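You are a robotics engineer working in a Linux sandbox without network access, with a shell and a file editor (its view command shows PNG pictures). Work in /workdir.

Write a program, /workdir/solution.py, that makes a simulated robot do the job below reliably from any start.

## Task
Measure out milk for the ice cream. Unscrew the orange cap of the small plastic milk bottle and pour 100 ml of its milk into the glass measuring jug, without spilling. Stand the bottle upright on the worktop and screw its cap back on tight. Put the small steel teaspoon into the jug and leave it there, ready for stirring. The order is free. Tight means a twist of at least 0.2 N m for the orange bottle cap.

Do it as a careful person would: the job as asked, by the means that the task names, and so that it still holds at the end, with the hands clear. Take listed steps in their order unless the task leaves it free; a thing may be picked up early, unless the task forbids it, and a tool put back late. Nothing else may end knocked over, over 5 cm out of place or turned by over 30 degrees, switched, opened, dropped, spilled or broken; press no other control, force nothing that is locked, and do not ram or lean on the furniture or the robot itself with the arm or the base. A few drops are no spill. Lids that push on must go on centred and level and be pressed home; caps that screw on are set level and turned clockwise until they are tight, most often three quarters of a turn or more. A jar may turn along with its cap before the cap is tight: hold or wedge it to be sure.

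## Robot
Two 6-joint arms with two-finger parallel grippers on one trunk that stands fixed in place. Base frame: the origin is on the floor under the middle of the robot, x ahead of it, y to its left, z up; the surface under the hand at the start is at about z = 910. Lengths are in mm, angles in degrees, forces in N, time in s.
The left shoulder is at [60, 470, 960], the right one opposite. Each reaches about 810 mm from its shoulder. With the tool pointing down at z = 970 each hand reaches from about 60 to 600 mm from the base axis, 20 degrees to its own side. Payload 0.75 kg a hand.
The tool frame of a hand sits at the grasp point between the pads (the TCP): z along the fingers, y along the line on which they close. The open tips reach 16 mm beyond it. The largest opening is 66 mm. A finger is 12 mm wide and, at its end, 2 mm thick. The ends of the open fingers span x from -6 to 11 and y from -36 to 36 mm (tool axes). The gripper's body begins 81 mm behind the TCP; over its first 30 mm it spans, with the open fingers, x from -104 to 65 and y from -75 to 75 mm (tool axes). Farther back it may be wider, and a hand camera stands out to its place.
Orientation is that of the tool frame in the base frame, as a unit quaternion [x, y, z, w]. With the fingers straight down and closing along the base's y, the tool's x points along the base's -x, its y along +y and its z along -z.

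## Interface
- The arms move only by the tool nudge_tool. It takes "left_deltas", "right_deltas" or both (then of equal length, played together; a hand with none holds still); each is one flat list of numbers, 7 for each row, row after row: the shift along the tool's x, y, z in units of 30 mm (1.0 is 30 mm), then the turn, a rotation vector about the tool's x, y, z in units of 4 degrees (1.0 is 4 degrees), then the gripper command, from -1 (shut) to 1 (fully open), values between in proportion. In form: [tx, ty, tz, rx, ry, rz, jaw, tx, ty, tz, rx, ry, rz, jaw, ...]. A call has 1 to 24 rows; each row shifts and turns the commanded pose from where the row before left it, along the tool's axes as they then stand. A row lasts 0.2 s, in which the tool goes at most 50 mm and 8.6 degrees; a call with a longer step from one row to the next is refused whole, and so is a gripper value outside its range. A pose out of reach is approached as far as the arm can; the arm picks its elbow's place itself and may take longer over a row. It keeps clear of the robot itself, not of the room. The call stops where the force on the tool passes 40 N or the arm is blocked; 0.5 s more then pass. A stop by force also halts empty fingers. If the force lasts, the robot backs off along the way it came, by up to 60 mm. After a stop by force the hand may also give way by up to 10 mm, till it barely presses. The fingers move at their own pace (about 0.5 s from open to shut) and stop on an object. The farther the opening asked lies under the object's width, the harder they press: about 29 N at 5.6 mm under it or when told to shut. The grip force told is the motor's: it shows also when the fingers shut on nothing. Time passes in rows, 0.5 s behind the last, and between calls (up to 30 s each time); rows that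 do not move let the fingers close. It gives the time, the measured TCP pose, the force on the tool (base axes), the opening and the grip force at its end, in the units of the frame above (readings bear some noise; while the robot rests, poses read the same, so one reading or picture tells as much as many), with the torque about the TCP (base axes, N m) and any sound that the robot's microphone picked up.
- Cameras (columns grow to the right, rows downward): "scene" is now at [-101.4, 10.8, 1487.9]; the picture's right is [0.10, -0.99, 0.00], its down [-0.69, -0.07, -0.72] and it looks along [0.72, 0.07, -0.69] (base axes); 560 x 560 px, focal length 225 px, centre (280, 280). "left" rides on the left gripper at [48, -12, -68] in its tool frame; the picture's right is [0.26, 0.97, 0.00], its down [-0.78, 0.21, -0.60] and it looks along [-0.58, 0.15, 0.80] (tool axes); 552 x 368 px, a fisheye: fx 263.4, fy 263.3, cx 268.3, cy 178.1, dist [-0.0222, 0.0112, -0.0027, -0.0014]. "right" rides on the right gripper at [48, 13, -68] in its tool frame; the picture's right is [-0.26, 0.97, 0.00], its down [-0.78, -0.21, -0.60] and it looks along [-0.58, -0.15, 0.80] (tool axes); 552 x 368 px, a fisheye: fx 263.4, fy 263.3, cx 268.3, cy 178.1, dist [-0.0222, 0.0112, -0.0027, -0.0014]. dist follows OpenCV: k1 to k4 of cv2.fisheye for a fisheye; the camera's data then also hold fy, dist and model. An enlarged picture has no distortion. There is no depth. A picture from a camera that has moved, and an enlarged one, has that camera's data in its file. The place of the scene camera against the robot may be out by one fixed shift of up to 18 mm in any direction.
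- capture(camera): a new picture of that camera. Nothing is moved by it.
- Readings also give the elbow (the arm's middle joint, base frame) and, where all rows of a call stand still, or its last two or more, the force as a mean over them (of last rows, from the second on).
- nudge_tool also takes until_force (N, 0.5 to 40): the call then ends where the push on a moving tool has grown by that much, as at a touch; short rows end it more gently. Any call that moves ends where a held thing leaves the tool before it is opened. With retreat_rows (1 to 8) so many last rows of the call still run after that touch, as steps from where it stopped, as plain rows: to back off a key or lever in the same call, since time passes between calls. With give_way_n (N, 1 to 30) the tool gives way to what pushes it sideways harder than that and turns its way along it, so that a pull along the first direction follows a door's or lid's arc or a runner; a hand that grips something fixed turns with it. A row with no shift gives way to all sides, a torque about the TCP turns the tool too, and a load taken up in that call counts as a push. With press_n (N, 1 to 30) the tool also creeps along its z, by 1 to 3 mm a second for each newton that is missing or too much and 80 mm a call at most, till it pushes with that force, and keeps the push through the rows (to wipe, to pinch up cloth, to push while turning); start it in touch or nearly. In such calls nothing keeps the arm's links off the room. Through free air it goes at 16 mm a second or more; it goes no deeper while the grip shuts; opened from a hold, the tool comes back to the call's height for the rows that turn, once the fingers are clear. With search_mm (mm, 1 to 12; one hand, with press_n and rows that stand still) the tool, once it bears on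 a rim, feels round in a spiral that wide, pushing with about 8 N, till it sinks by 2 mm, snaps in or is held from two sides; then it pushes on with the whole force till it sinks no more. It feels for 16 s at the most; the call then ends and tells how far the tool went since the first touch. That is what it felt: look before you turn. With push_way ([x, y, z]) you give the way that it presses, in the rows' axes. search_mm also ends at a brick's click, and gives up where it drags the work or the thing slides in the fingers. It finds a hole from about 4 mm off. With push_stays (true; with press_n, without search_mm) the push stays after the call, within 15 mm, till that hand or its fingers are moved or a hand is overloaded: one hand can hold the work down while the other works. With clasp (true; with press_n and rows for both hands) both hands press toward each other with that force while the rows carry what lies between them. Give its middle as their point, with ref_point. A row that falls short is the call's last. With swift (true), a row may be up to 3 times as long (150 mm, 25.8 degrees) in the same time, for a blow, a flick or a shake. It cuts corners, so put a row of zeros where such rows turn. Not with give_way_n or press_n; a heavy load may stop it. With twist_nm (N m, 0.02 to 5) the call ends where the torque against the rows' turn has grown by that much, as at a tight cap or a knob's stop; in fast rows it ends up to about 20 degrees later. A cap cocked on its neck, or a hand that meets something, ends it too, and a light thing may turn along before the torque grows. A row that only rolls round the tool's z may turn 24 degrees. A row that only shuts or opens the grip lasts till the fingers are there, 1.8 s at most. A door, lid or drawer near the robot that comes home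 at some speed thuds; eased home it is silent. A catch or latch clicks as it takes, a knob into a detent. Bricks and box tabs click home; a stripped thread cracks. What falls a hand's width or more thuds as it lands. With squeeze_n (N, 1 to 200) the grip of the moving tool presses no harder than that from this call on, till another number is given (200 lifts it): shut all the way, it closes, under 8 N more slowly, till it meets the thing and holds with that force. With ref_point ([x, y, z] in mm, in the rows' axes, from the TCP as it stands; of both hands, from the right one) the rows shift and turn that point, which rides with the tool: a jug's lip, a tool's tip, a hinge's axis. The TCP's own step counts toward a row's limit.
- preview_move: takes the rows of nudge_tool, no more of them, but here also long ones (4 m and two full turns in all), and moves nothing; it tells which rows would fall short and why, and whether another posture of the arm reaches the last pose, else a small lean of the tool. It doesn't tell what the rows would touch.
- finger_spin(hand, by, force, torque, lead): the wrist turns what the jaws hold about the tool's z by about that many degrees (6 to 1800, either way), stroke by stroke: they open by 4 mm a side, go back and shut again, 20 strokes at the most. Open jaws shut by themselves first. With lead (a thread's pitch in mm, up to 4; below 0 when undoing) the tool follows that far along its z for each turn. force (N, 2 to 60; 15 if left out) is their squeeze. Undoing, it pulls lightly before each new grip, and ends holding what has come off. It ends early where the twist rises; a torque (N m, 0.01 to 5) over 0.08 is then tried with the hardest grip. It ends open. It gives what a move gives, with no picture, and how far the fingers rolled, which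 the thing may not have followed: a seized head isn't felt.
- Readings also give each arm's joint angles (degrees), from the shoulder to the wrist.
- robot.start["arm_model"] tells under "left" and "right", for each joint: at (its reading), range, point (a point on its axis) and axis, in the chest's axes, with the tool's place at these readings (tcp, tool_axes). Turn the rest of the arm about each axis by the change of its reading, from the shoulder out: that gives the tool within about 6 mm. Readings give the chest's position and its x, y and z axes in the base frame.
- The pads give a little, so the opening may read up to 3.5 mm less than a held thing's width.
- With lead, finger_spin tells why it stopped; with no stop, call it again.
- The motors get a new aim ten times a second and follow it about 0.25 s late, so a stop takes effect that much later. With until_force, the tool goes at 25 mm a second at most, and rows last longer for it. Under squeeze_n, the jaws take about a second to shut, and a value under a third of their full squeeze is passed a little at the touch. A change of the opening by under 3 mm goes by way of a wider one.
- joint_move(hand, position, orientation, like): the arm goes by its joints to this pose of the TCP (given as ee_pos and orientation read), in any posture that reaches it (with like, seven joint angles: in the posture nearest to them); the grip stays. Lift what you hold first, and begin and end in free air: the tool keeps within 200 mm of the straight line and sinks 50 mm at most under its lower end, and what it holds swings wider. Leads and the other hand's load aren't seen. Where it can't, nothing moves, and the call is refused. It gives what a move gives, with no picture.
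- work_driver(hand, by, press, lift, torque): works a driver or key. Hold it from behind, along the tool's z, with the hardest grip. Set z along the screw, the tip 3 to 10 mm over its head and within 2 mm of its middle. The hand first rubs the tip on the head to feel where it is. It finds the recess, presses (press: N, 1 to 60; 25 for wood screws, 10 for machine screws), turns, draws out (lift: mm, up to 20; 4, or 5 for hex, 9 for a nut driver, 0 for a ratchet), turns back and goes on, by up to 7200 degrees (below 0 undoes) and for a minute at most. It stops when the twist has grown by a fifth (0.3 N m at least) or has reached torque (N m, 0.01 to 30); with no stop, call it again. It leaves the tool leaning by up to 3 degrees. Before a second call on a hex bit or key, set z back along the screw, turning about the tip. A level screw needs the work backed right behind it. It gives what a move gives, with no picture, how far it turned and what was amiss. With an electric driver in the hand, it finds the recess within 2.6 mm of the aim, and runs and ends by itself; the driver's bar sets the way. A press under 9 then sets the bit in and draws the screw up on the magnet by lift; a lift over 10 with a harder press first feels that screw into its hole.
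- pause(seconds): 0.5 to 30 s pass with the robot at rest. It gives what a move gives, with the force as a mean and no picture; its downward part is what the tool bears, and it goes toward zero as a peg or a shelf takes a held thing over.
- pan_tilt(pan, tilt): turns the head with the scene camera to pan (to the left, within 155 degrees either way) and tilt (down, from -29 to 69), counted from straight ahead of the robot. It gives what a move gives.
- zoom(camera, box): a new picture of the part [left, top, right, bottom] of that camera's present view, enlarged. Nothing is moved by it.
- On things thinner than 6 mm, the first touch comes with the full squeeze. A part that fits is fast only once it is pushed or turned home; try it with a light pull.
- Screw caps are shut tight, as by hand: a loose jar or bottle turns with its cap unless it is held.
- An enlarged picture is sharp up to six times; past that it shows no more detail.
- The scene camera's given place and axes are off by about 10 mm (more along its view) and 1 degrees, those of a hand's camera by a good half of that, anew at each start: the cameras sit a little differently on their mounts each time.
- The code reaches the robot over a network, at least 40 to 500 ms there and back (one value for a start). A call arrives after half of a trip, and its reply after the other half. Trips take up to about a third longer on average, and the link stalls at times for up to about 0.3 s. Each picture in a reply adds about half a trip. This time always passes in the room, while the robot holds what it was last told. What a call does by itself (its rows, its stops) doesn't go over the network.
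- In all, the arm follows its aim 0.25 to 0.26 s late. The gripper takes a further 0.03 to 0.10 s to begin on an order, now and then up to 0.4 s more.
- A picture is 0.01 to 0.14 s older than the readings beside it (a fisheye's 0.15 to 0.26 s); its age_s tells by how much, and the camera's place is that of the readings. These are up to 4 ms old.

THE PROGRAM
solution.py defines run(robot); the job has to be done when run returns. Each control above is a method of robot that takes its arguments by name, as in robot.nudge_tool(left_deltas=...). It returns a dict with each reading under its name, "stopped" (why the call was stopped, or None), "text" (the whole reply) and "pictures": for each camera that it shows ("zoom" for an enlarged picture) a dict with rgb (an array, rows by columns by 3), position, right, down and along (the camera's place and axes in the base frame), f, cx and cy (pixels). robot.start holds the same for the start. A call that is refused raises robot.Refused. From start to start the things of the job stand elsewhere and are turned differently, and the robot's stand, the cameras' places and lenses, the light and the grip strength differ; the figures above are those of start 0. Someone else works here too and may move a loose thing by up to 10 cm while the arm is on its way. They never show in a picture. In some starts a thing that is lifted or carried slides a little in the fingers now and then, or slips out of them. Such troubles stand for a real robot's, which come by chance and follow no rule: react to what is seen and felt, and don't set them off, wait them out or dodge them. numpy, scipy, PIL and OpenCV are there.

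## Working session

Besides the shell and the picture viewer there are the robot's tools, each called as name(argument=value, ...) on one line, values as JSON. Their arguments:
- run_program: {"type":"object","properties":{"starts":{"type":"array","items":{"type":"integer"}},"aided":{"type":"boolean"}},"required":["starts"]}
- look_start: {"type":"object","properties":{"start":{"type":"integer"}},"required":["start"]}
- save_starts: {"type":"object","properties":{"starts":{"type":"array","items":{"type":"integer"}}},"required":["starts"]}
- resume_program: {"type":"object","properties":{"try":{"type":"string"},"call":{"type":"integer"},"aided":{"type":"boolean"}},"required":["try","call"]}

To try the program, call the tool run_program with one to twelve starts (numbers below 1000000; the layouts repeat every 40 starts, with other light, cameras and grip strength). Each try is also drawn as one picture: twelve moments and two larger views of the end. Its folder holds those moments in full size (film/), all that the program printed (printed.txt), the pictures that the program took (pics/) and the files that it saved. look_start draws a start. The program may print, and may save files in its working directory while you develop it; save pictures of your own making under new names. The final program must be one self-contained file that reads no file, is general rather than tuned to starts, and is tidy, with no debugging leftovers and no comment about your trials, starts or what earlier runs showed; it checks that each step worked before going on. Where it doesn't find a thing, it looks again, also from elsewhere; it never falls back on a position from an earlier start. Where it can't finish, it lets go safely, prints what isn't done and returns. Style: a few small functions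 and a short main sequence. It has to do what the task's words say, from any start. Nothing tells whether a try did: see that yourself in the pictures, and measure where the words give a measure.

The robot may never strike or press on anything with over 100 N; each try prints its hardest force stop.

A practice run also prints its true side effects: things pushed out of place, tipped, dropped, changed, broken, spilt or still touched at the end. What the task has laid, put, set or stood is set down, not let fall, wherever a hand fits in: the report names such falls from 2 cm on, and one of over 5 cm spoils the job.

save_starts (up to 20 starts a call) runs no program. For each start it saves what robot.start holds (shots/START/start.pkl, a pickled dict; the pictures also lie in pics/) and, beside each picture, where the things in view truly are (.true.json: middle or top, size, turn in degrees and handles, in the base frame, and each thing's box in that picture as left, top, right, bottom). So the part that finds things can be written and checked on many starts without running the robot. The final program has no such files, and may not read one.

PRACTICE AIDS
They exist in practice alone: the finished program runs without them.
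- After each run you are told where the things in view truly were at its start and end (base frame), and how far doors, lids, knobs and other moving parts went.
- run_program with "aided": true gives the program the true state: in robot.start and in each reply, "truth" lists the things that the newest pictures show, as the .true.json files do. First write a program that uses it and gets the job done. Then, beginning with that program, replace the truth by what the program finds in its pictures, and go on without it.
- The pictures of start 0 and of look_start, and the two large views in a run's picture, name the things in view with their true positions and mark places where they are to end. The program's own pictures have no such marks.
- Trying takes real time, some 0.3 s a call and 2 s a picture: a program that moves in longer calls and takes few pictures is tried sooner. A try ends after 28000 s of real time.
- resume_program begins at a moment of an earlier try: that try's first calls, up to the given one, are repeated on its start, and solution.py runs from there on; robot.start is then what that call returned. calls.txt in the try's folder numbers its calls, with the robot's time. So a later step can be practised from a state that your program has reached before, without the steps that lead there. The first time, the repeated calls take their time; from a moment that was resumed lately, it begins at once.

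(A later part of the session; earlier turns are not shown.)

run_program(starts=[1,2,24,23], aided=true)

```text
start 1: the program ran to its end; ended at 512 s after 244 calls; force stops 0; side effects: small milk tipped; spilled 236 ml or g; small milk is still touched; small milk/cap is still touched; something was spilt; picture: runs/041_start1/film.png
truly, at the start (base frame, mm): small milk bottle middle [538.0, -357.0, 1000.0], turned 29.0 degrees; glass measuring jug middle [589.0, -43.0, 968.0], turned -93.0 degrees; quartz worktop top [630.0, -90.0, 910.0], turned -90.0 degrees; teaspoon middle [406.0, 71.0, 917.0], turned 154.0 degrees; orange bottle cap middle [538.0, -357.0, 1085.0], turned 29.0 degrees; steel pot middle [661.0, 416.0, 1000.0], turned -64.0 degrees; black pot trivet middle [620.0, 500.0, 919.0], turned -90.0 degrees; top left drawer unit drawer middle [472.0, 572.0, 779.0], slid to 0.0 (shut 0.0, open 475.0); short wooden spoon middle [610.0, 662.0, 918.0], turned 0.0 degrees
truly, at the end (base frame, mm): small milk bottle middle [479.0, 85.0, 1101.0], turned -2.0 degrees; glass measuring jug middle [585.0, -47.0, 968.0], turned -95.0 degrees; quartz worktop top [630.0, -90.0, 910.0], turned -90.0 degrees; teaspoon middle [586.0, -65.0, 957.0], turned -156.0 degrees; orange bottle cap middle [296.0, 468.0, 1150.0], turned -83.0 degrees; short whisk middle [720.0, 278.0, 937.0], turned 2.0 degrees; latex finger cot middle [766.0, -49.0, 916.0], turned -28.0 degrees; steel pot middle [661.0, 416.0, 1000.0], turned -64.0 degrees; black pot trivet middle [620.0, 500.0, 919.0], turned -90.0 degrees; top left drawer unit drawer middle [472.0, 572.0, 779.0], slid to 0.0 (shut 0.0, open 475.0); milk bottle cap middle [910.0,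 200.0, 1158.0], turned -90.0 degrees
truly, parts that move: top left drawer unit drawer slides from 0 (shut) to 475 (open) mm: 0 at the start, 0 to 0 on the way, 0 at the end; left base cupboard door turns from 0 (shut) to 108 (open) degrees: 0 at the start, 0 to 0 on the way, 0 at the end
  406 milk [0, 0, 0, 0, 0, 22, 58, 85, 103, 103] 78.3
The jug holds 103 ml.
  431 level 102.5
Trying again, as the bottle slid in the fingers.
  512 bottle:[479.0, 85.0, 1101.0],-2.0,151

start 2: the program ran to its end; ended at 507 s after 247 calls; force stops 0; side effects: small milk tipped; spilled 238 ml or g; small milk is still touched; small milk/cap is still touched; something was spilt; picture: runs/041_start2/film.png
truly, at the start (base frame, mm): small milk bottle middle [490.0, 34.0, 1000.0], turned 94.0 degrees; glass measuring jug middle [673.0, 197.0, 968.0], turned -73.0 degrees; quartz worktop top [680.0, 110.0, 910.0], turned -90.0 degrees; teaspoon middle [338.0, 224.0, 917.0], turned -50.0 degrees; top right drawer unit drawer middle [522.0, -556.0, 779.0], slid to 0.0 (shut 0.0, open 475.0)
truly, at the end (base frame, mm): small milk bottle middle [480.0, -57.0, 1106.0], turned -159.0 degrees; glass measuring jug middle [673.0, 197.0, 968.0], turned -73.0 degrees; quartz worktop top [680.0, 110.0, 910.0], turned -90.0 degrees; teaspoon middle [683.0, 169.0, 957.0], turned 131.0 degrees; orange bottle cap middle [300.0, -474.0, 1147.0], turned -179.0 degrees; sealed sugar pouch middle [893.0, -53.0, 1033.0], turned -132.0 degrees; latex finger cot middle [816.0, 151.0, 916.0], turned -28.0 degrees; top right drawer unit drawer middle [522.0, -556.0, 779.0], slid to 0.0 (shut 0.0, open 475.0)
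truly, parts that move: top right drawer unit drawer slides from 0 (shut) to 475 (open) mm: 0 at the start, 0 to 0 on the way, 0 at the end; left base cupboard door turns from 0 (shut) to 108 (open) degrees: 0 at the start, 0 to 0 on the way, 0 at the end
  404 milk [0, 0, 0, 0, 5, 10, 61, 87, 101, 100] 78.1
The jug holds 100 ml.
  428 level 99.6
Trying again, as the bottle slid in the fingers.
  507 bottle:[480.0, -57.0, 1106.0],-159.0,150

start 24: the program ran to its end; ended at 506 s after 275 calls; force stops 0; side effects: small milk tipped; spilled 236 ml or g; small milk is still touched; small milk/cap is still touched; something was spilt; picture: runs/041_start24/film.png
truly, at the start (base frame, mm): small milk bottle middle [620.0, -242.0, 1000.0], turned 85.0 degrees; glass measuring jug middle [501.0, 93.0, 968.0], turned 86.0 degrees; quartz worktop top [630.0, -40.0, 910.0], turned -90.0 degrees; teaspoon middle [354.0, 188.0, 917.0], turned -110.0 degrees; steel pot middle [661.0, 466.0, 1000.0], turned -64.0 degrees; orange bottle cap middle [620.0, -242.0, 1085.0], turned 85.0 degrees; top left drawer unit drawer middle [472.0, 622.0, 779.0], slid to 0.0 (shut 0.0, open 475.0)
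truly, at the end (base frame, mm): small milk bottle middle [493.0, -66.0, 1102.0], turned 167.0 degrees; glass measuring jug middle [501.0, 93.0, 968.0], turned 86.0 degrees; quartz worktop top [630.0, -40.0, 910.0], turned -90.0 degrees; teaspoon middle [507.0, 113.0, 958.0], turned 121.0 degrees; orange bottle cap middle [300.0, -469.0, 1146.0], turned -136.0 degrees; latex finger cot middle [766.0, 1.0, 916.0], turned -28.0 degrees; sealed sugar pouch middle [843.0, -203.0, 1033.0], turned -132.0 degrees; salep powder bag middle [922.0, -65.0, 918.0], turned -90.0 degrees
truly, parts that move: top left drawer unit drawer slides from 0 (shut) to 475 (open) mm: 0 at the start, 0 to 0 on the way, 0 at the end; left base cupboard door turns from 0 (shut) to 108 (open) degrees: 0 at the start, 0 to 0 on the way, 0 at the end; kitchen scale tare button slides from 0 (shut) to 2 (open) mm: -0 at the start, -0 to -0 on the way, -0 at the end
Trying again, as the bottle was moved.
  423 milk [0, 0, 0, 0, 0, 16, 52, 79, 93, 101, 100] 79.1
The jug holds 100 ml.
  447 level 100.6
  506 bottle:[493.0, -66.0, 1102.0],167.0,150

start 23: the program ran to its end; ended at 488 s after 238 calls; force stops 0; side effects: small milk tipped; spilled 231 ml or g; small milk is still touched; small milk/cap is still touched; something was spilt; picture: runs/041_start23/film.png
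truly, at the start (base frame, mm): small milk bottle middle [652.0, -304.0, 1000.0], turned 6.0 degrees; glass measuring jug middle [604.0, -47.0, 968.0], turned -103.0 degrees; quartz worktop top [630.0, -140.0, 910.0], turned -90.0 degrees; teaspoon middle [298.0, -56.0, 917.0], turned 159.0 degrees; steel pot middle [661.0, 366.0, 1000.0], turned -64.0 degrees; orange bottle cap middle [652.0, -304.0, 1085.0], turned 6.0 degrees; black pot trivet middle [620.0, 450.0, 919.0], turned -90.0 degrees; top left drawer unit drawer middle [472.0, 522.0, 779.0], slid to 0.0 (shut 0.0, open 475.0); short wooden spoon middle [610.0, 612.0, 918.0], turned 0.0 degrees
truly, at the end (base frame, mm): small milk bottle middle [469.0, 81.0, 1104.0], turned 22.0 degrees; glass measuring jug middle [604.0, -47.0, 968.0], turned -102.0 degrees; quartz worktop top [630.0, -140.0, 910.0], turned -90.0 degrees; teaspoon middle [603.0, -66.0, 957.0], turned -124.0 degrees; orange bottle cap middle [306.0, 469.0, 1146.0], turned -87.0 degrees; short whisk middle [720.0, 228.0, 937.0], turned 2.0 degrees; steel pot middle [661.0, 366.0, 1000.0], turned -64.0 degrees; black pot trivet middle [620.0, 450.0, 919.0], turned -90.0 degrees; latex finger cot middle [766.0, -99.0, 916.0], turned -28.0 degrees; top left drawer unit drawer middle [472.0, 522.0, 779.0], slid to 0.0 (shut 0.0, open 475.0); short wooden spoon middle [610.0, 612.0, 918.0], turned 0.0 degrees; open sugar bag middle [805.0, 320.0, 979.0], turned -82.0 degrees; milk bottle cap middle [910.0, 150.0, 1158.0], turned -90.0 degrees
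truly, parts that move: top left drawer unit drawer slides from 0 (shut) to 475 (open) mm: 0 at the start, 0 to 0 on the way, 0 at the end; kitchen scale tare button slides from 0 (shut) to 2 (open) mm: -0 at the start, -0 to -0 on the way, -0 at the end; left base cupboard door turns from 0 (shut) to 108 (open) degrees: 0 at the start, 0 to 0 on the way, 0 at the end
  404 milk [0, 0, 0, 0, 0, 27, 58, 83, 95, 104, 104] 78.5
The jug holds 104 ml.
  428 level 104.4
  488 bottle:[469.0, 81.0, 1104.0],22.0,150
```

```bash
cd /workdir && wc -l src/*.py && cat dev/b.sh && cat src/z_run.py && cat src/e_scene.py
```

```text
   87 src/a_base.py
  102 src/b_view.py
  225 src/c_shapes.py
  270 src/d_hand.py
   89 src/e_scene.py
  136 src/f_spoon.py
  130 src/g_bottle.py
  118 src/h_cap.py
   83 src/i_pour.py
   34 src/z_run.py
 1274 total
#!/bin/bash
# b.sh [verbose] [test.py] [state.pkl]   (no args: final build)
cd /workdir
cat src/*.py > solution.py
if [ -n "$1" ]; then echo "VERBOSE=$1" >> solution.py; cat dev/hooks.py >> solution.py; fi
if [ -n "$3" ]; then echo "import base64; STATE=pickle.loads(base64.b64decode('$(base64 -w0 $3)'))" >> solution.py; fi
if [ -n "$2" ]; then cat $2 >> solution.py; fi
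python3 -m py_compile solution.py
# ---------------------------------------------------------------- the job

def measure_out_milk(scene, to_do):
    jug = scene.look_for(JUG)
    pourer, helper = sorted(scene.hands, key=lambda hand: gap(hand.shoulder, jug.p))
    bottle = retry(open_bottle, scene, pourer, helper)
    to_do.append("close the bottle")
    grasp = standing((pourer.pose @ pourer.seat).p, heading(pourer.pose.R[:, 2])) @ SIDE_GRIP
    helper.park()
    try:
        print(f"The jug holds {retry(pour_milk, scene, pourer, grasp):.0f} ml.")
        to_do.remove("pour the milk")
    except Failed as reason:
        print(f"Giving up on the milk, as {reason}.")
    retry(screw_on, helper, bottle)
    scene.let_go()
    scene.look_for(BOTTLE)
    to_do.remove("close the bottle")


def place_spoon(scene, to_do):
    retry(put_spoon_in_jug, scene)
    to_do.remove("put the teaspoon into the jug")


def run(robot):
    scene, to_do = Scene(robot), ["put the teaspoon into the jug", "pour the milk"]
    for part in (place_spoon, measure_out_milk):
        try:
            part(scene, to_do)
        except (Failed, robot.Refused) as reason:
            print(f"Giving up, as {reason}.")
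            scene.let_go()
    print("Not done: " + "; ".join(to_do) + "." if to_do else "All done.")
# ---------------------------------------------------------------- the scene

def best_of(options, rooms, wanted=10):
    """Of (cost, option) pairs the cheapest with the wanted room, else the one with most: its room and itself."""
    best = -np.inf, None
    for _, option in sorted(options, key=lambda pair: pair[0]):
        room = min(rooms(option))
        if room > best[0] + 1:
            best = room, option
        if room >= wanted:
            break
    return best


class Scene:
    """The head, the hands, where the head last saw the things, and how far the bottle has been tipped."""

    def __init__(self, robot):
        self.robot, self.places, self.tilt = robot, {}, 61
        self.hands = [Hand(robot, "left"), Hand(robot, "right")]
        self.clear()
        self.head = Head(robot)

    def clear(self):
        """Open and park the hands that hold nothing."""
        for hand in self.hands:
            if abs(hand.pose.p[1]) < 440 and not hand.seat:
                hand.park()

    def let_go(self):
        """Set down what the hands still hold, the bottle last, and park them."""
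        for hand in sorted(self.hands, key=lambda hand: hand.width):
            if hand.seat and hand.rest:
                for pose in (hand.goal, hand.rest):
                    hand.move(raised(pose, 210), step=14, angle=4)
                hand.touch_down(hand.rest, 40, 30)
            if hand.jaw < 1:
                hand.release()
        self.clear()

    def look_for(self, thing, again=True):
        """Where a thing stands now. If it does not show, look again with the empty hands out of the way."""
        pose = self.head.locate(thing, self.places.get(thing))
        if not pose and again:
            self.clear()
            pose = self.head.locate(thing)
            if not pose:
                raise Failed(f"the {thing.name} was not found")
        if pose:
            self.places[thing] = self.head.grounded(pose)
        return self.places[thing]

    def tubes(self, hand, bottle=True):
        """What a hand keeps clear of, each as (foot, radius, half the wall's thickness, height)."""
        parts = (0, 72, 4, JUG_TOP), (76, 0, 12, JUG_TOP), (-95, 0, 12, 106), (-114, 0, 12, 106)
        tubes = [(hand.own(self.places[JUG]) @ (X * x), *size) for x, *size in parts]
        return tubes + [(hand.own(self.places[BOTTLE]).p, 0, 32, BOTTLE_TOP)] * bottle

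    def compare(self, hand, thing):
        """A thing as a hand sees it, or None. The head looks too, so that the hand can use what the head sees."""
        seen = hand.locate(thing, hand.own(self.places[thing]), fresh=True)
        if seen and not hand.sighting:
            by_head = self.look_for(thing, again=False)
            if gap(seen.p, by_head.p) < 70:
                hand.sighting = hand.q, hand.pose.inv @ seen.p, by_head.p
        return seen

    def sight(self, hand):
        """Take a hand to where it sees the jug, unless it has been compared with the head before."""
        for swing in (0, 25, -25):
            if not hand.sighting:
                jug = self.places[JUG].p
                azimuth = heading(jug - hand.shoulder) + swing
                hand.travel(Pose(jug + turn(Z * azimuth) @ [-190, 0, 250], pointing(azimuth, 60)))
                self.compare(hand, JUG)
        if not hand.sighting:
            raise Failed(f"the {hand.name} hand did not see the jug")


def retry(step, *arguments, tries=4):
    """Do a step, and begin it anew where it fails."""
    for _ in range(tries - 1):
        try:
            return step(*arguments)
        except Failed as reason:
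            print(f"Trying again, as {reason}.")
    return step(*arguments)
```

```bash
cd /workdir && cat src/a_base.py src/d_hand.py
```

```text
"""Put the teaspoon into the jug, pour in 100 ml of milk and close the bottle again.

Lengths are in mm and angles in degrees. Things are found by fitting their outlines to the pictures.
"""
import time
from collections import namedtuple
from functools import partial
from itertools import chain, product

import cv2
import numpy as np
from scipy import ndimage
from scipy.spatial.transform import Rotation

X, Y, Z = np.eye(3)
WORKTOP = 910


class Failed(Exception):
    """A step that could not be done."""


# ---------------------------------------------------------------- geometry

def unit(v):
    return v / np.linalg.norm(v, axis=-1, keepdims=True)


def turn(vector):
    return Rotation.from_rotvec(vector, degrees=True).as_matrix()


def rotvec(matrix):
    return Rotation.from_matrix(matrix).as_rotvec(degrees=True)


def heading(v):
    return np.degrees(np.arctan2(v[1], v[0]))


def gap(a, b):
    """Horizontal distance."""
    return np.linalg.norm((a - b)[..., :2], axis=-1)


class Pose:
    """A place p with axes R. `@` chains poses or maps points, `+` shifts in the outer frame."""

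    def __init__(self, p=(0, 0, 0), R=np.eye(3)):
        self.p, self.R = np.array(p, float), R

    def __matmul__(self, other):
        if isinstance(other, Pose):
            return Pose(self @ other.p, self.R @ other.R)
        return np.asarray(other) @ self.R.T + self.p

    def __add__(self, shift):
        return Pose(self.p + shift, self.R)

    def __sub__(self, shift):
        return Pose(self.p - shift, self.R)

    @property
    def inv(self):
        return Pose(-self.p @ self.R, self.R.T)

    def moved(self, shift=(0, 0, 0), angles=(0, 0, 0)):
        """Shifted and turned along its own axes."""
        return self @ Pose(shift, turn(angles))


def between(start, end, count):
    """Evenly spaced poses on the straight way from one pose to another, the last included."""
    shift, angles = end.p - start.p, rotvec(start.R.T @ end.R)
    return [Pose(start.p + shift * t, start.R @ turn(angles * t)) for t in np.arange(1, count + 1) / count]


def steps(start, end, step, angle):
    """How many steps of so many mm and degrees lie between two poses."""
    way = start.inv @ end
    return int(max(np.linalg.norm(way.p) / step, np.linalg.norm(rotvec(way.R)) / angle)) + 1


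def standing(place, yaw=0):
    return Pose([place[0], place[1], WORKTOP], turn(Z * yaw))


# ---------------------------------------------------------------- arms

UPPER_ARM, FOREARM, WRIST, BEND = 305.9, 300, 200, 11.31
LOWEST, HIGHEST = np.array([-170, -95, 40, -170, 12, -173]), np.array([170, 66, 170, 170, 124, 173])
FORWARD, EMPTY = turn(Y * 90), 0.6
HAND_BALLS = np.array([[0, 35, -30, 18], [0, -35, -30, 18], [0, 55, -95, 26], [0, -55, -95, 26], [0, 0, -115, 35],
                       [-82, 0, -100, 28], [-45, 0, -115, 22], [48, 0, -85, 25], [0, 0, -160, 35]])


def pointing(azimuth, pitch):
    """Tool axes that point that way and dip by `pitch`, with the hand's camera below."""
    return turn(Z * azimuth) @ turn(Y * pitch) @ FORWARD


def raised(pose, height):
    return pose + Z * max(WORKTOP + height - pose.p[2], 0)


class Arm:
    """The kinematics of one arm. Side is 1 for the right one and -1 for the left."""

    def __init__(self, side):
        self.side, self.shoulder = side, np.array([60, -470 * side, 960])

    def elbow(self, q):
        return self.shoulder + turn(Z * self.side * q[0]) @ turn(Y * (q[1] + BEND)) @ Z * UPPER_ARM

    def tool(self, q):
        forearm = turn(Z * self.side * q[0]) @ turn(Y * (q[1] + q[2] - 90))
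        axes = forearm @ turn(X * self.side * q[3]) @ turn(Y * q[4]) @ turn(X * self.side * q[5]) @ FORWARD
        return Pose(self.elbow(q) + forearm[:, 0] * FOREARM + axes[:, 2] * WRIST, axes)

    def stretch(self, pose):
        """How far out from the shoulder the wrist is."""
        return gap(pose @ (-Z * WRIST), self.shoulder)

    def joints(self, pose):
        wrist = pose @ (-Z * WRIST) - self.shoulder
        reach = np.linalg.norm(wrist)
        upper, lower = (np.degrees(np.arccos(np.clip((a * a + reach ** 2 - b * b) / (2 * a * reach), -1, 1)))
                        for a, b in ((UPPER_ARM, FOREARM), (FOREARM, UPPER_ARM)))
        rise = np.degrees(np.arcsin(wrist[2] / reach))
        lean, dip = 90 - rise - upper - BEND, lower - rise
        m = (turn(Z * heading(wrist)) @ turn(Y * dip)).T @ pose.R @ FORWARD.T
        roll, bend, spin = np.degrees([np.arctan2(m[1, 0], -m[2, 0]), np.arccos(np.clip(m[0, 0], -1, 1)),
                                       np.arctan2(m[0, 1], m[0, 2])])
        return np.array([self.side * heading(wrist), lean, dip + 90 - lean, self.side * roll, bend, self.side * spin])

    def room(self, pose, tubes=()):
        """The least margin of a pose: in mm to the worktop and to upright tubes, and 2 for each degree of a joint."""
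        q = self.joints(pose)
        balls = np.r_[pose @ HAND_BALLS[:, :3], np.linspace(pose @ (-Z * WRIST), self.elbow(q), 7)]
        radii = np.r_[HAND_BALLS[:, 3], [40] * 7]
        margins = [2 * (q - LOWEST), 2 * (HIGHEST - q), balls[:, 2] - radii - WORKTOP]
        for foot, radius, wall, height in tubes:
            outside = np.maximum([np.abs(gap(balls, foot) - radius) - wall, balls[:, 2] - WORKTOP - height], 0)
            margins.append(np.hypot(*outside) - radii)
        return min(margin.min() for margin in margins)


class Hand(Arm):
    """An arm with its gripper and camera. It learns two errors of its soft joints as it goes:

    `lag`, by how much each joint stays behind its command (a bias, and a part that depends on the way it turns),
    and `slack`, by how much each joint truly differs from its reading. `seat` is a held thing's pose in the tool frame,
    and `rest` the tool's pose in which a lifted thing can be set down.
    """

    def __init__(self, robot, name):
        super().__init__(1 if name == "right" else -1)
        self.robot, self.name, self.jaw, self.laden = robot, name, 1, False
        self.lag = np.array([[0.05, 0.15], [-0.9, 1.1], [-0.1, 0.45], [0, 0.25], [0, 0.25], [0.05, 0.2]])
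        self.lag_doubt = np.array([np.diag(sigma) ** 2 for sigma in [(0.1, 0.05), (0.4, 0.4)] + [(0.2, 0.07)] * 4])
        self.slack, self.landmark = np.zeros(6), np.zeros(2)
        self.slack_doubt = np.diag([1.5, 1.5, 1.5, 2.5, 2.5, 2.5, 500, 500]) ** 2
        self.read(robot.start)
        self.settle()
        self.last_look, self.sighting, self.seat, self.rest = self.q, None, None, None
        self.mount = self.find_mount(robot.start["pictures"][name])

    def find_mount(self, picture):
        """The camera's pose in the tool frame, corrected by the look of the open fingers."""
        given = self.pose.inv @ View(picture).camera
        fingers, share = fit(View(picture, given), finger_shape, Pose(), [5] * 3 + [0.4] * 3, (40, 20, 10, 5, 3))
        return fingers.inv @ given if share > 0.5 else given

    @property
    def pose(self):
        return self.tool(self.q + self.slack)

    @property
    def goal(self):
        return self.tool(self.aim + self.slack)

    def angles(self, pose):
        """The joint readings for a pose, which is drawn in towards the shoulder as far as the arm needs."""
        while (self.joints(pose) - self.slack)[2] < LOWEST[2] - 3:
            pose = pose + 2 * unit((self.shoulder - pose @ (-Z * WRIST)) * [1, 1, 0.2])
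        return np.clip(self.joints(pose) - self.slack, LOWEST - 3, HIGHEST + 0.5)

    def read(self, reply):
        axes = Rotation.from_quat(reply[self.name + "_orientation"]).as_matrix()
        self.q = self.joints(Pose(reply[self.name + "_ee_pos"], axes))
        self.width, self.moment = reply[self.name + "_width"], np.array(reply[self.name + "_moment"])

    def settle(self):
        """Take the present readings as what was commanded, as they are after a stop."""
        self.aim, self.command, self.lead = self.q, self.tool(self.q), np.zeros(6)

    def load_changed(self):
        self.lag_doubt[:, 0, 0] += np.array([0.2, 0.4, 0.5, 0.5, 0.7, 0.3]) ** 2

    def strain(self, q):
        """A factor on each joint's lag. That of the shoulder grows with the weight it bears."""
        return np.array([1, max(self.stretch(self.tool(q)) - 110 + 200 * self.laden, 130) / 340, 1, 1, 1, 1])

    def ahead(self, q):
        """The pose to command so that the joints come to q."""
        return self.tool(np.clip(q + self.lead * self.strain(q), LOWEST - 5, HIGHEST + 1.5))

    def send(self, poses, **options):
        """Command these poses, one after the other. Gives the reason if the robot stopped on the way."""
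        rows = []
        for pose in poses:
            for command in between(self.command, pose, steps(self.command, pose, 45, 8)):
                step, self.command = self.command.inv @ command, command
                rows.append([*(step.p / 30), *(rotvec(step.R) / 4), self.jaw])
        for first in range(0, len(rows), 24):
            deltas = np.ravel(rows[first:first + 24]).astype(float).tolist()
            reply = self.robot.nudge_tool(**{self.name + "_deltas": deltas}, **options)
            self.read(reply)
            if reply["stopped"]:
                self.settle()
                self.load_changed()
                break
        if self.seat and self.width < EMPTY:
            self.seat, self.laden = None, False
            raise Failed(f"the {self.name} hand lost its hold")
        return reply["stopped"]

    def follow(self, path, free=True, **options):
        """Go through joint angles, leading each joint by its lag. In free air, learn from what is left over."""
        start, way, poses = self.q, np.zeros(6), []
        last = self.q if path[0] is self.aim else self.aim
        for q in path:
            turning = np.abs(q - last) > 0.12
            way, last = np.where(turning, np.sign(q - last), way), np.where(turning, q, last)
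            self.lead = np.where(turning, self.lag[:, 0] + way * self.lag[:, 1], self.lead)
            poses.append(self.ahead(q))
        stopped = self.send(poses, **options)
        if stopped:
            return stopped
        self.aim, far = path[-1], np.linalg.norm(self.q - start) / 60
        driven = np.maximum(way * (self.q - start), way * (self.aim - self.q)) > 0.08
        for j in np.flatnonzero(driven & free):
            doubt = self.lag_doubt[j] + np.diag([0.04 + 0.3 * far, 0.02 + (0.2 if j == 1 else 0.04) * far]) ** 2
            h = np.array([1, way[j]]) * self.strain(self.q)[j]
            gain = doubt @ h / (h @ doubt @ h + (0.15 if j < 3 else 0.3) ** 2)
            self.lag[j] += gain * np.clip(self.aim[j] - self.q[j], -2, 2)
            self.lag_doubt[j] = doubt - np.outer(gain, h @ doubt)
        return None

    def move(self, pose, step=22, angle=5, tries=1, **options):
        """Go in a straight line, by so many mm and degrees a row. Further tries take out what is left."""
        path = [self.angles(each) for each in between(self.goal, pose, steps(self.goal, pose, step, angle))]
        stopped = self.follow(path, **options)
        for _ in range(tries - 1):
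            if not stopped and np.linalg.norm(self.pose.p - pose.p) > 0.8:
                stopped = self.follow([self.aim], **options)
        return stopped

    def travel(self, pose, height=250):
        """Rise to that height over the worktop, go over to a pose by the joints, and come down on it."""
        if self.goal.p[2] < WORKTOP + height - 20:
            self.go(raised(self.goal, height))
        path = [self.aim]
        for q in np.linspace(self.aim, self.angles(raised(pose, height)), 150):
            if steps(self.tool(path[-1]), self.tool(q), 26, 6) > 1:
                path.append(q)
        if self.follow(path[1:] + [q]):
            raise Failed(f"the {self.name} hand was stopped on its way")
        if pose.p[2] < WORKTOP + height:
            self.go(pose)

    def go(self, pose, **options):
        """Like `move`, where nothing may be in the way."""
        if self.move(pose, **options):
            raise Failed(f"the {self.name} hand was stopped on its way")

    def trim(self, shift):
        """Shift the fingertips a little to the side, by the wrist alone, which has the least friction."""
        tilt = turn(np.degrees(np.cross(self.pose.R[:, 2], shift)) / WRIST)
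        wanted = self.angles(Pose(self.pose.p + shift, tilt @ self.pose.R))
        self.aim = np.r_[self.aim[:3], self.q[3:]]
        self.follow([np.r_[self.aim[:3], wanted[3:]]])

    def touch_down(self, pose, above, below):
        """Sink past a pose until something bears the hand, and stay there, barely pressing. Tells if it touched."""
        self.move(pose + Z * above, step=10)
        offset = np.clip(self.pose.p[2] - self.goal.p[2], -3, 3)
        for height in np.arange(above - 5, -below - 8, -5):
            before = self.pose.p[2]
            stopped = self.move(pose + Z * height, free=False)
            if stopped or self.pose.p[2] > max(self.goal.p[2] + offset + 5.5, before - 1.5):
                self.aim, self.laden, self.rest = self.q, False, None
                self.send([self.ahead(self.q)])
                self.load_changed()
                return True
        return False

    def grip(self, jaw):
        self.jaw, self.seat, self.laden, self.rest = jaw, None, False, None
        self.send([self.command] * 3)
        return self.width

    def release(self):
        """Open the fingers and draw them straight back."""
        self.grip(1)
        self.aim = self.q
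        self.move(self.goal.moved(-Z * 36), step=4)
        self.move(self.goal.moved(-Z * (20 if self.goal.R[2, 2] < -0.7 else 120)))

    def look(self):
        """A picture from the hand, taken after the camera's delay has passed."""
        time.sleep(0.3)
        return View(self.robot.capture(camera=self.name)["pictures"][self.name], self.pose @ self.mount)

    def locate(self, thing, near, fresh=False):
        """Where an upright thing is, as this hand sees it, or None. `fresh` if it last looked at another."""
        quality, pose = find(self.look(), thing, near, 170)
        if quality < thing.enough:
            return None
        seen = self.pose.inv @ pose
        self.learn(seen, fresh)
        pose = self.pose @ seen
        return standing(pose @ thing.middle, heading(pose.R[:, 0]))

    def learn(self, seen, fresh):
        """Kalman update of the slack from a thing, seen in the tool frame, that stands upright on the worktop."""
        def error(state):
            thing = self.tool(self.q + state[:6]) @ seen
            return np.r_[thing @ (Z * 120) - [*state[6:], WORKTOP + 120], np.degrees(axes @ thing.R[:, 2])]

        place = (self.pose @ seen).p
        along = unit((place - (self.pose @ self.mount).p) * [1, 1, 0])
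        axes = np.array([along, np.cross(Z, along)])
        doubt = self.slack_doubt
        doubt[:6, :6] += np.eye(6) * (0.02 + (np.linalg.norm(self.q - self.last_look) / 150) ** 2)
        if fresh or np.linalg.norm(place[:2] - self.landmark) > 25:
            doubt[6:], doubt[:, 6:], self.landmark = 0, 0, place[:2]
            doubt[6:, 6:] = np.eye(2) * 500 ** 2
        state = np.r_[self.slack, self.landmark]
        slope = np.array([error(state + d) - error(state) for d in np.eye(8) / 100]).T * 100
        gain = doubt @ slope.T @ np.linalg.inv(slope @ doubt @ slope.T + np.diag([2, 2, 2, 2, 0.4]) ** 2)
        state -= gain @ error(state)
        self.slack, self.landmark, self.last_look = state[:6], state[6:], self.q
        self.slack_doubt = doubt - gain @ slope @ doubt

    def own(self, pose):
        """A pose that the head gave, shifted to where this hand finds it."""
        if self.sighting is None:
            return pose
        q, seen, by_head = self.sighting
        return pose + (self.tool(q + self.slack) @ seen - by_head) * [1, 1, 0]

    def park(self):
        self.jaw = -1 if self.seat else 1
        self.travel(Pose([300, -470 * self.side, WORKTOP + 250], pointing(0, 90)))
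```

```bash
cd /workdir && cat src/b_view.py src/c_shapes.py
```

```text
# ---------------------------------------------------------------- pictures

Edge = namedtuple("Edge", "channel least points inward")


class View:
    """A picture with its camera, split into channels that do not depend on the light."""

    def __init__(self, picture, camera=None):
        axes = np.column_stack([picture["right"], picture["down"], picture["along"]])
        self.camera = camera or Pose(picture["position"], Rotation.from_matrix(axes).as_matrix())
        self.rgb, self.f = picture["rgb"], picture["f"]
        self.centre = np.array([picture["cx"], picture["cy"]])
        self.lens = [*picture["dist"][::-1], 1] if picture.get("model") == "fisheye" else None
        r, g, b = np.moveaxis(np.log(cv2.GaussianBlur(self.rgb.astype(np.float32), (0, 0), 0.7) + 8), 2, 0)
        channels = {"dark": -(r + g + b) / 3, "orange": r - b, "green": g - r}
        self.channels = {name: c - np.median(c[r >= np.median(r)]) for name, c in channels.items()}
        self.channels["bright"] = -self.channels["dark"]
        self.channels["label"] = 0.7 * np.tanh((self.channels["dark"] / 2 + self.channels["green"]) / 0.7)

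    def project(self, points):
        d = self.camera.inv @ points
        if self.lens is None:
            return self.centre + self.f * d[..., :2] / np.maximum(d[..., 2:], 1)
        angle = np.arctan2(np.linalg.norm(d[..., :2], axis=-1, keepdims=True), d[..., 2:])
        return self.centre + self.f * unit(d[..., :2] + 1e-9) * angle * np.polyval(self.lens, angle ** 2)

    def rays(self, pixels):
        a = (pixels - self.centre) / self.f + 1e-9
        radius = np.linalg.norm(a, axis=-1, keepdims=True)
        angle = np.arctan(radius) if self.lens is None else radius / np.polyval(self.lens, radius ** 2)
        return np.concatenate([unit(a) * np.sin(angle), np.cos(angle)], -1) @ self.camera.R.T

    def sample(self, channel, pixels):
        return ndimage.map_coordinates(self.channels[channel], [pixels[..., 1] - 0.5, pixels[..., 0] - 0.5],
                                       order=1, cval=np.nan)


def across(view, pose, edge, offsets):
    """An edge's pixels, their inward normals, and the channel's values at offsets along those."""
    pixels = view.project(pose @ edge.points)
    normals = unit(np.gradient(pixels, axis=0) + 1e-9)[:, ::-1] * [1, -1]
    normals *= np.sign(np.sum(normals * (view.project(pose @ (edge.points + edge.inward)) - pixels), 1))[:, None]
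    return pixels, normals, view.sample(edge.channel, pixels[:, None] + offsets[:, None] * normals[:, None])


def contrast(view, pose, edges, offset=1.5):
    """How clearly the edges show just there, from -1 to 1."""
    steps = [np.diff(across(view, pose, edge, np.array([-offset, offset]))[2]) / (3 * edge.least) for edge in edges]
    return np.tanh(np.nan_to_num(np.concatenate(steps))).mean()


def sweep(view, shape, poses, offset=1.5):
    """Of some poses the one at which a shape shows most clearly."""
    return max(poses, key=lambda pose: contrast(view, pose, shape(pose.inv @ view.camera.p), offset))


def trace(view, pose, edge, reach):
    """The strongest step near each point of an edge: its pixel, the normal, and whether it is clear."""
    offsets = np.arange(-reach - 2, reach + 2.1, 0.5)
    pixels, normals, values = across(view, pose, edge, offsets)
    steps = np.nan_to_num(ndimage.correlate1d(values, np.array([-1, -1, -1, 0, 1, 1, 1]) / 3, axis=1))
    best = np.argmax((steps * (1 - 0.4 * (offsets / reach) ** 2))[:, 4:-4], 1) + 4
    a, b, c = (steps[np.arange(len(best)), best + k] for k in (-1, 0, 1))
    offset = offsets[best] + np.clip((c - a) / np.maximum(2 * b - a - c, 1e-6), -2, 2) / 4
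    return pixels + offset[:, None] * normals, normals, b > edge.least


def fit(view, shape, guess, spread, reaches=(20, 12, 6, 3, 2, 2), pivot=0):
    """Move a shape from `guess` onto the picture's edges, by about `spread` along and about its axes at height `pivot`.

    Gives its pose and the share of its outline that was seen there.
    """
    def place(u):
        return guess.moved(Z * pivot).moved(*np.reshape(u * spread, (2, 3))).moved(-Z * pivot)

    def miss(u):
        return np.sum((view.project(place(u) @ points) - found) * normals, 1)[clear]

    u = np.zeros(6)
    for reach in reaches:
        edges = shape(place(u).inv @ view.camera.p)
        points = np.concatenate([edge.points for edge in edges])
        found, normals, clear = map(np.concatenate, zip(*(trace(view, place(u), edge, reach) for edge in edges)))
        error = miss(u)
        slope = np.array([miss(u + d) - error for d in np.eye(6) / 100]).T * 100
        step = np.zeros(6)
        for _ in range(8):
            weighted = slope.T / (max(reach / 4, 0.5) ** 2 + (error + slope @ step) ** 2)
            step = -np.linalg.solve(weighted @ slope + np.eye(6), weighted @ error + u)
        u = u + step
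    shown = np.isfinite(view.sample("dark", view.project(place(u) @ points))).sum()
    return place(u), np.sum(np.abs(miss(u)) < 1.2) / max(shown, 0.8 * len(points))


def zoom(robot, camera, view, place, half):
    """An enlarged picture round a place in a camera's present view, `half` pixels to each side."""
    column, row = np.clip(view.project(place), half, np.array(view.rgb.shape[1::-1]) - half).astype(int).tolist()
    box = [column - half, row - half, column + half, row + half]
    return View(robot.zoom(camera=camera, box=box)["pictures"]["zoom"], view.camera)


# ---------------------------------------------------------------- outlines, in each thing's own frame

NECK, CAP_MIDDLE, BOTTLE_TOP, JUG_TOP = 164, 175, 184, 116
FINGER_EDGES = (((14.4, 49.7, -18), (8.2, 37.1, 12), 14, -X),
                ((6, 33, 16.3), (0, 33, 16.3), 6, -Z),
                ((-3.5, 33.4, 12), (-18.6, 37.5, -30), 16, X))
SPOON_PROFILE = np.array([[0, 2.5, 3], [3, 4.4, 3], [18, 4.7, 3], [55, 3.3, 8], [85, 2, 13.5], [93, 2.5, 12],
                          [97, 8, 11.5], [104, 12.6, 11], [115, 14.5, 10.5], [126, 12.8, 10], [135, 8.5, 9.5],
                          [140, 3.5, 9]])


def arc(eye, r, z, angles):
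    """Points round the z axis; angle 0 faces the eye."""
    a = np.radians(angles + heading(eye))
    return np.column_stack(np.broadcast_arrays(r * np.cos(a), r * np.sin(a), z))


def towards_axis(points):
    return -unit(points * [1, 1, 0])


def band(eye, channel, least, r, low, high):
    """The two sides, the near lower edge and the near upper edge of a band round the z axis."""
    graze = np.degrees(np.arccos(min(r / np.hypot(*eye[:2]), 1)))
    sides = [arc(eye, r, np.linspace(low + 3, high - 3, int(high - low) // 4), a) for a in (graze, -graze)]
    front = np.linspace(13 - graze, graze - 13, 15)
    return [Edge(channel, least, side, towards_axis(side)) for side in sides] + [
        Edge(channel, least, arc(eye, r, low, front), Z), Edge(channel, least, arc(eye, r, high, front), -Z)]


def cap_shape(eye):
    edges = band(eye, "orange", 0.2, 20.4, 166, BOTTLE_TOP)
    if eye[2] > BOTTLE_TOP:
        back = arc(eye, 19.9, BOTTLE_TOP, np.linspace(95, 265, 15))
        edges[3] = Edge("orange", 0.2, back, towards_axis(back))
    return edges


def bottle_shape(eye):
    ring = Edge("orange", 0.12, arc(eye, 31.2, 86, np.linspace(-60, 60, 15)), -Z)
    return band(eye, "label", 0.12, 31.2, 19.5, 81.7) + [ring] + cap_shape(eye)


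def held_bottle_shape(eye):
    """The sides of the label, as far as the fingers leave them free, and the orange ring above it."""
    sides = band(eye, "dark", 0.1, 31.2, 19, 60)[:2]
    return sides + [Edge("orange", 0.12, arc(eye, 31.2, z, np.linspace(-60, 60, 25)), inward)
                    for z, inward in ((81.7, Z), (86, -Z))]


def held_cap_shape(eye):
    near, far = arc(eye, 20.4, 166, np.arange(-50, 51, 4)), arc(eye, 19.9, BOTTLE_TOP, np.arange(122, 239, 4))
    return [Edge("orange", 0.15, near, Z), Edge("orange", 0.15, far, towards_axis(far))]


def neck_shape(eye, span=180):
    """The bright flange under the thread."""
    outer, inner = (arc(eye, r, NECK, np.linspace(-span, span, 50)) for r in (20.7, 17.7))
    return [Edge("bright", 0.02, outer, towards_axis(outer)), Edge("bright", 0.02, inner, -towards_axis(inner))]


def half_neck_shape(eye):
    return neck_shape(eye, 72)


def jug_rim(eye, r, z, angles):
    """Like `arc`, with the spout at +x."""
    from_spout = (angles + heading(eye) + 180) % 360 - 180
    return arc(eye, r + 11.7 * np.exp(-(from_spout / 14) ** 2), z, angles)


def jug_bore(z):
    return 52.5 + 0.157 * z


def jug_shape(eye):
    inner = jug_rim(eye, 71.6, 114.9, np.arange(-180, 180, 6))
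    far, near = jug_rim(eye, 75.7, 115.3, np.arange(102, 259, 6)), jug_rim(eye, 75.5, 110.3, np.arange(-78, 79, 6))
    return [Edge("green", 0.04, inner, -towards_axis(inner)), Edge("green", 0.04, far, towards_axis(far)),
            Edge("green", 0.04, near, towards_axis(near)),
            Edge("green", 0.02, arc(eye, 54.7, 2, np.linspace(-55, 55, 25)), Z),
            Edge("green", 0.015, arc(eye, 58.3, 7.4, np.linspace(115, 245, 25)), -Z)]


def spoon_side(sign):
    """The spoon's origin lies under the end of its handle, and +x points to the bowl."""
    x = np.r_[0:92:4, 93:141:2.6]
    return np.column_stack([x, sign * np.interp(x, *SPOON_PROFILE.T[:2]), np.interp(x, *SPOON_PROFILE.T[::2])])


def spoon_shape(eye):
    ends = [np.linspace([x, -2, z], [x, 2, z], 5) for x, _, z in SPOON_PROFILE[[0, -1]]]
    return [Edge("dark", 0.06, spoon_side(sign), -sign * Y) for sign in (1, -1)] + [
        Edge("dark", 0.06, ends[0], X), Edge("dark", 0.06, ends[1], -X)]


def finger_shape(eye):
    return [Edge("dark", 0.3, np.linspace(a, b, count) * [1, sign, 1], inward)
            for a, b, count, inward in FINGER_EDGES for sign in (1, -1)]


# ---------------------------------------------------------------- finding things

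def top_view(view, channel, height, near, within, step=2):
    """A channel redrawn as if seen from straight above, and the place that each of its cells shows."""
    line = np.arange(-within, within + 1, step)
    places = np.stack(np.broadcast_arrays(near[0] + line, near[1] + line[:, None], WORKTOP + height), -1)
    return np.nan_to_num(view.sample(channel, view.project(places)), nan=2).astype(np.float32), places


def matches(image, places, parts, around, yaws, least):
    """Scores and standing poses, best first, at which a top view is high along each part and low on the points around."""
    middle = around.mean(0) * [1, 1, 0]

    def mean(points, yaw):
        columns, rows = np.int32(np.round((points - middle) @ turn(Z * yaw).T / 2) + 55).T[:2]
        kernel = np.zeros((111, 111), np.float32)
        kernel[rows, columns] = 1
        return cv2.filter2D(image, -1, kernel / kernel.sum(), borderType=cv2.BORDER_REPLICATE)

    scores = np.array([np.min([mean(part, yaw) for part in parts], 0) - 1.5 * mean(around, yaw) for yaw in yaws])
    best = scores.max(0)
    peaks = np.argwhere((best == ndimage.maximum_filter(best, 25)) & (best > least))
    return [(best[i, j], standing(places[i, j], yaws[scores[:, i, j].argmax()]).moved(-middle))
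            for i, j in sorted(peaks, key=lambda at: -best[tuple(at)])[:3]]


def spoon_guesses(view, near, within):
    dark, places = top_view(view, "dark", 8, near, within)
    worktop = cv2.morphologyEx(cv2.medianBlur(dark, 5), cv2.MORPH_OPEN, np.ones((21, 21)))
    spots = np.clip(np.abs(dark - worktop) * 3 - 0.3, 0, 1)
    spots[worktop > 0.9] = 0.5
    bowl = arc(X, 9, 0, np.arange(0, 360, 15)) * [1.6, 1, 0] + X * 116
    around = np.concatenate([spoon_side(sign) * [1.2, 1, 1] + [-14, 14 * sign, 0] for sign in (1, -1)])
    parts = np.linspace(8 * X, 50 * X), np.linspace(50 * X, 92 * X), bowl
    return matches(cv2.GaussianBlur(spots, (0, 0), 0.8), places, parts, around, range(0, 360, 6), 0.4)


def jug_guesses(view, near, within):
    green, places = top_view(view, "green", JUG_TOP - 3, near, within)
    lines = np.clip(cv2.morphologyEx(green, cv2.MORPH_TOPHAT, np.ones((9, 9))) * 5, 0, 1)
    inside, rim, outside = (arc(X, r, 0, np.arange(0, 360, 3)) for r in (63, 73.6, 84))
    for score, guess in matches(cv2.GaussianBlur(lines, (0, 0), 1), places, [rim], np.r_[inside, outside], [0], 0.15):
        pose = fit(view, jug_shape, guess, (20, 20, 20, 1, 1, 0.01), (20, 12, 6, 3))[0]
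        yield score, sweep(view, jug_shape, [pose.moved(angles=Z * yaw) for yaw in range(0, 360, 4)])


def bottle_guesses(view, near, within):
    """Orange blobs, each as far off as a cap of that apparent width would be."""
    orange, green = view.channels["orange"], view.channels["green"]
    blobs, count = ndimage.label(ndimage.binary_closing((orange > 0.75) & (green < -0.38) & (orange + green > 0.15)))
    sizes = np.bincount(blobs.ravel())[1:]
    for index in np.argsort(-sizes)[:min(8, np.sum(sizes > 25))]:
        rays = view.rays(np.argwhere(blobs == index + 1)[:, ::-1] + 0.5)
        middle = unit(rays.max(0) + rays.min(0))
        cap = view.camera.p + middle * 41 / (np.ptp(rays @ unit(np.cross(middle, Z))) + 0.5 / view.f)
        if gap(cap, near) < within:
            for lean in (0 * X, 4 * X, -4 * X, 4 * Y, -4 * Y):
                yield 0.7, Pose(cap, turn(lean)).moved(-Z * CAP_MIDDLE)


Thing = namedtuple("Thing", "name shape guesses spread middle enough")
SPOON = Thing("teaspoon", spoon_shape, spoon_guesses, (10, 8, 4, 0.3, 0.3, 6), (70, 0, 7), 0.55)
JUG = Thing("jug", jug_shape, jug_guesses, (20, 20, 20, 3, 3, 8), (0, 0, 60), 0.42)
BOTTLE = Thing("bottle", bottle_shape, bottle_guesses, (20, 20, 20, 4, 4, 1), (0, 0, 90), 0.57)


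def find(view, thing, near, within):
    """How well a thing shows within that distance of the pose where it is expected (0 to 1), and its pose."""
    best, unmoved = (0, None), [] if thing is SPOON else [(2 * thing.enough - 0.44, near)]
    for score, guess in chain(unmoved, thing.guesses(view, near @ thing.middle, within)):
        pose, share = max((fit(view, thing.shape, guess, thing.spread, reaches)
                           for reaches in ((20, 12, 6, 3, 2, 2), (8, 5, 3, 2))), key=lambda pair: pair[1])
        if (score + share) / 2 > best[0] and abs(pose.p[2] - WORKTOP) < 60 and pose.R[2, 2] > 0.97:
            best = (score + share) / 2, pose
        if best[0] > 0.75:
            break
    return best


class Head:
    """The scene camera. Its tilt and height are corrected by the jug, which stands upright on the worktop."""

    def __init__(self, robot):
        self.robot = robot
        robot.pan_tilt(pan=0, tilt=42)
        self.wide = View(robot.capture(camera="scene")["pictures"]["scene"])
        jug, camera = self.locate(JUG), self.wide.camera
        if jug:
            level = turn(np.degrees(np.cross(jug.R[:, 2], Z)))
            self.wide.camera = Pose([*camera.p[:2], WORKTOP - (level @ (jug.p - camera.p))[2]], level @ camera.R)

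    def zoom(self, place, half=47):
        return zoom(self.robot, "scene", self.wide, place, half)

    def inspect(self, thing, near):
        return find(self.zoom(near @ thing.middle), thing, near, 120)

    def study_jug(self, near):
        """An enlarged picture of the jug, and the jug's pose in it."""
        view = self.zoom(near @ JUG.middle)
        quality, jug = find(view, JUG, near, 120)
        if quality < JUG.enough:
            raise Failed("the jug was not seen")
        return view, jug

    def locate(self, thing, near=None):
        """A thing's pose, or None. It is looked for at `near` first, then all over the worktop."""
        quality, pose = self.inspect(thing, near) if near else (0, None)
        if quality < thing.enough:
            guesses = [guess for tile in np.array([[500, 210, 950], [500, -210, 950]])
                       for guess in thing.guesses(self.zoom(tile, int(self.wide.f * 0.45)), tile, 290)]
            tried = []
            for _, guess in sorted(guesses, key=lambda pair: -pair[0]):
                if quality < 0.7 and len(tried) < 4 and all(gap(guess.p, place) > 30 for place in tried):
                    tried.append(guess.p)
                    quality, pose = max((quality, pose), self.inspect(thing, guess), key=lambda pair: pair[0])
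        return pose if quality >= thing.enough else None

    def grounded(self, pose):
        """A pose with its distance taken from where the line of sight meets the worktop."""
        ray = pose.p - self.wide.camera.p
        return standing(pose.p + ray * (WORKTOP - pose.p[2]) / ray[2], heading(pose.R[:, 0]))
```

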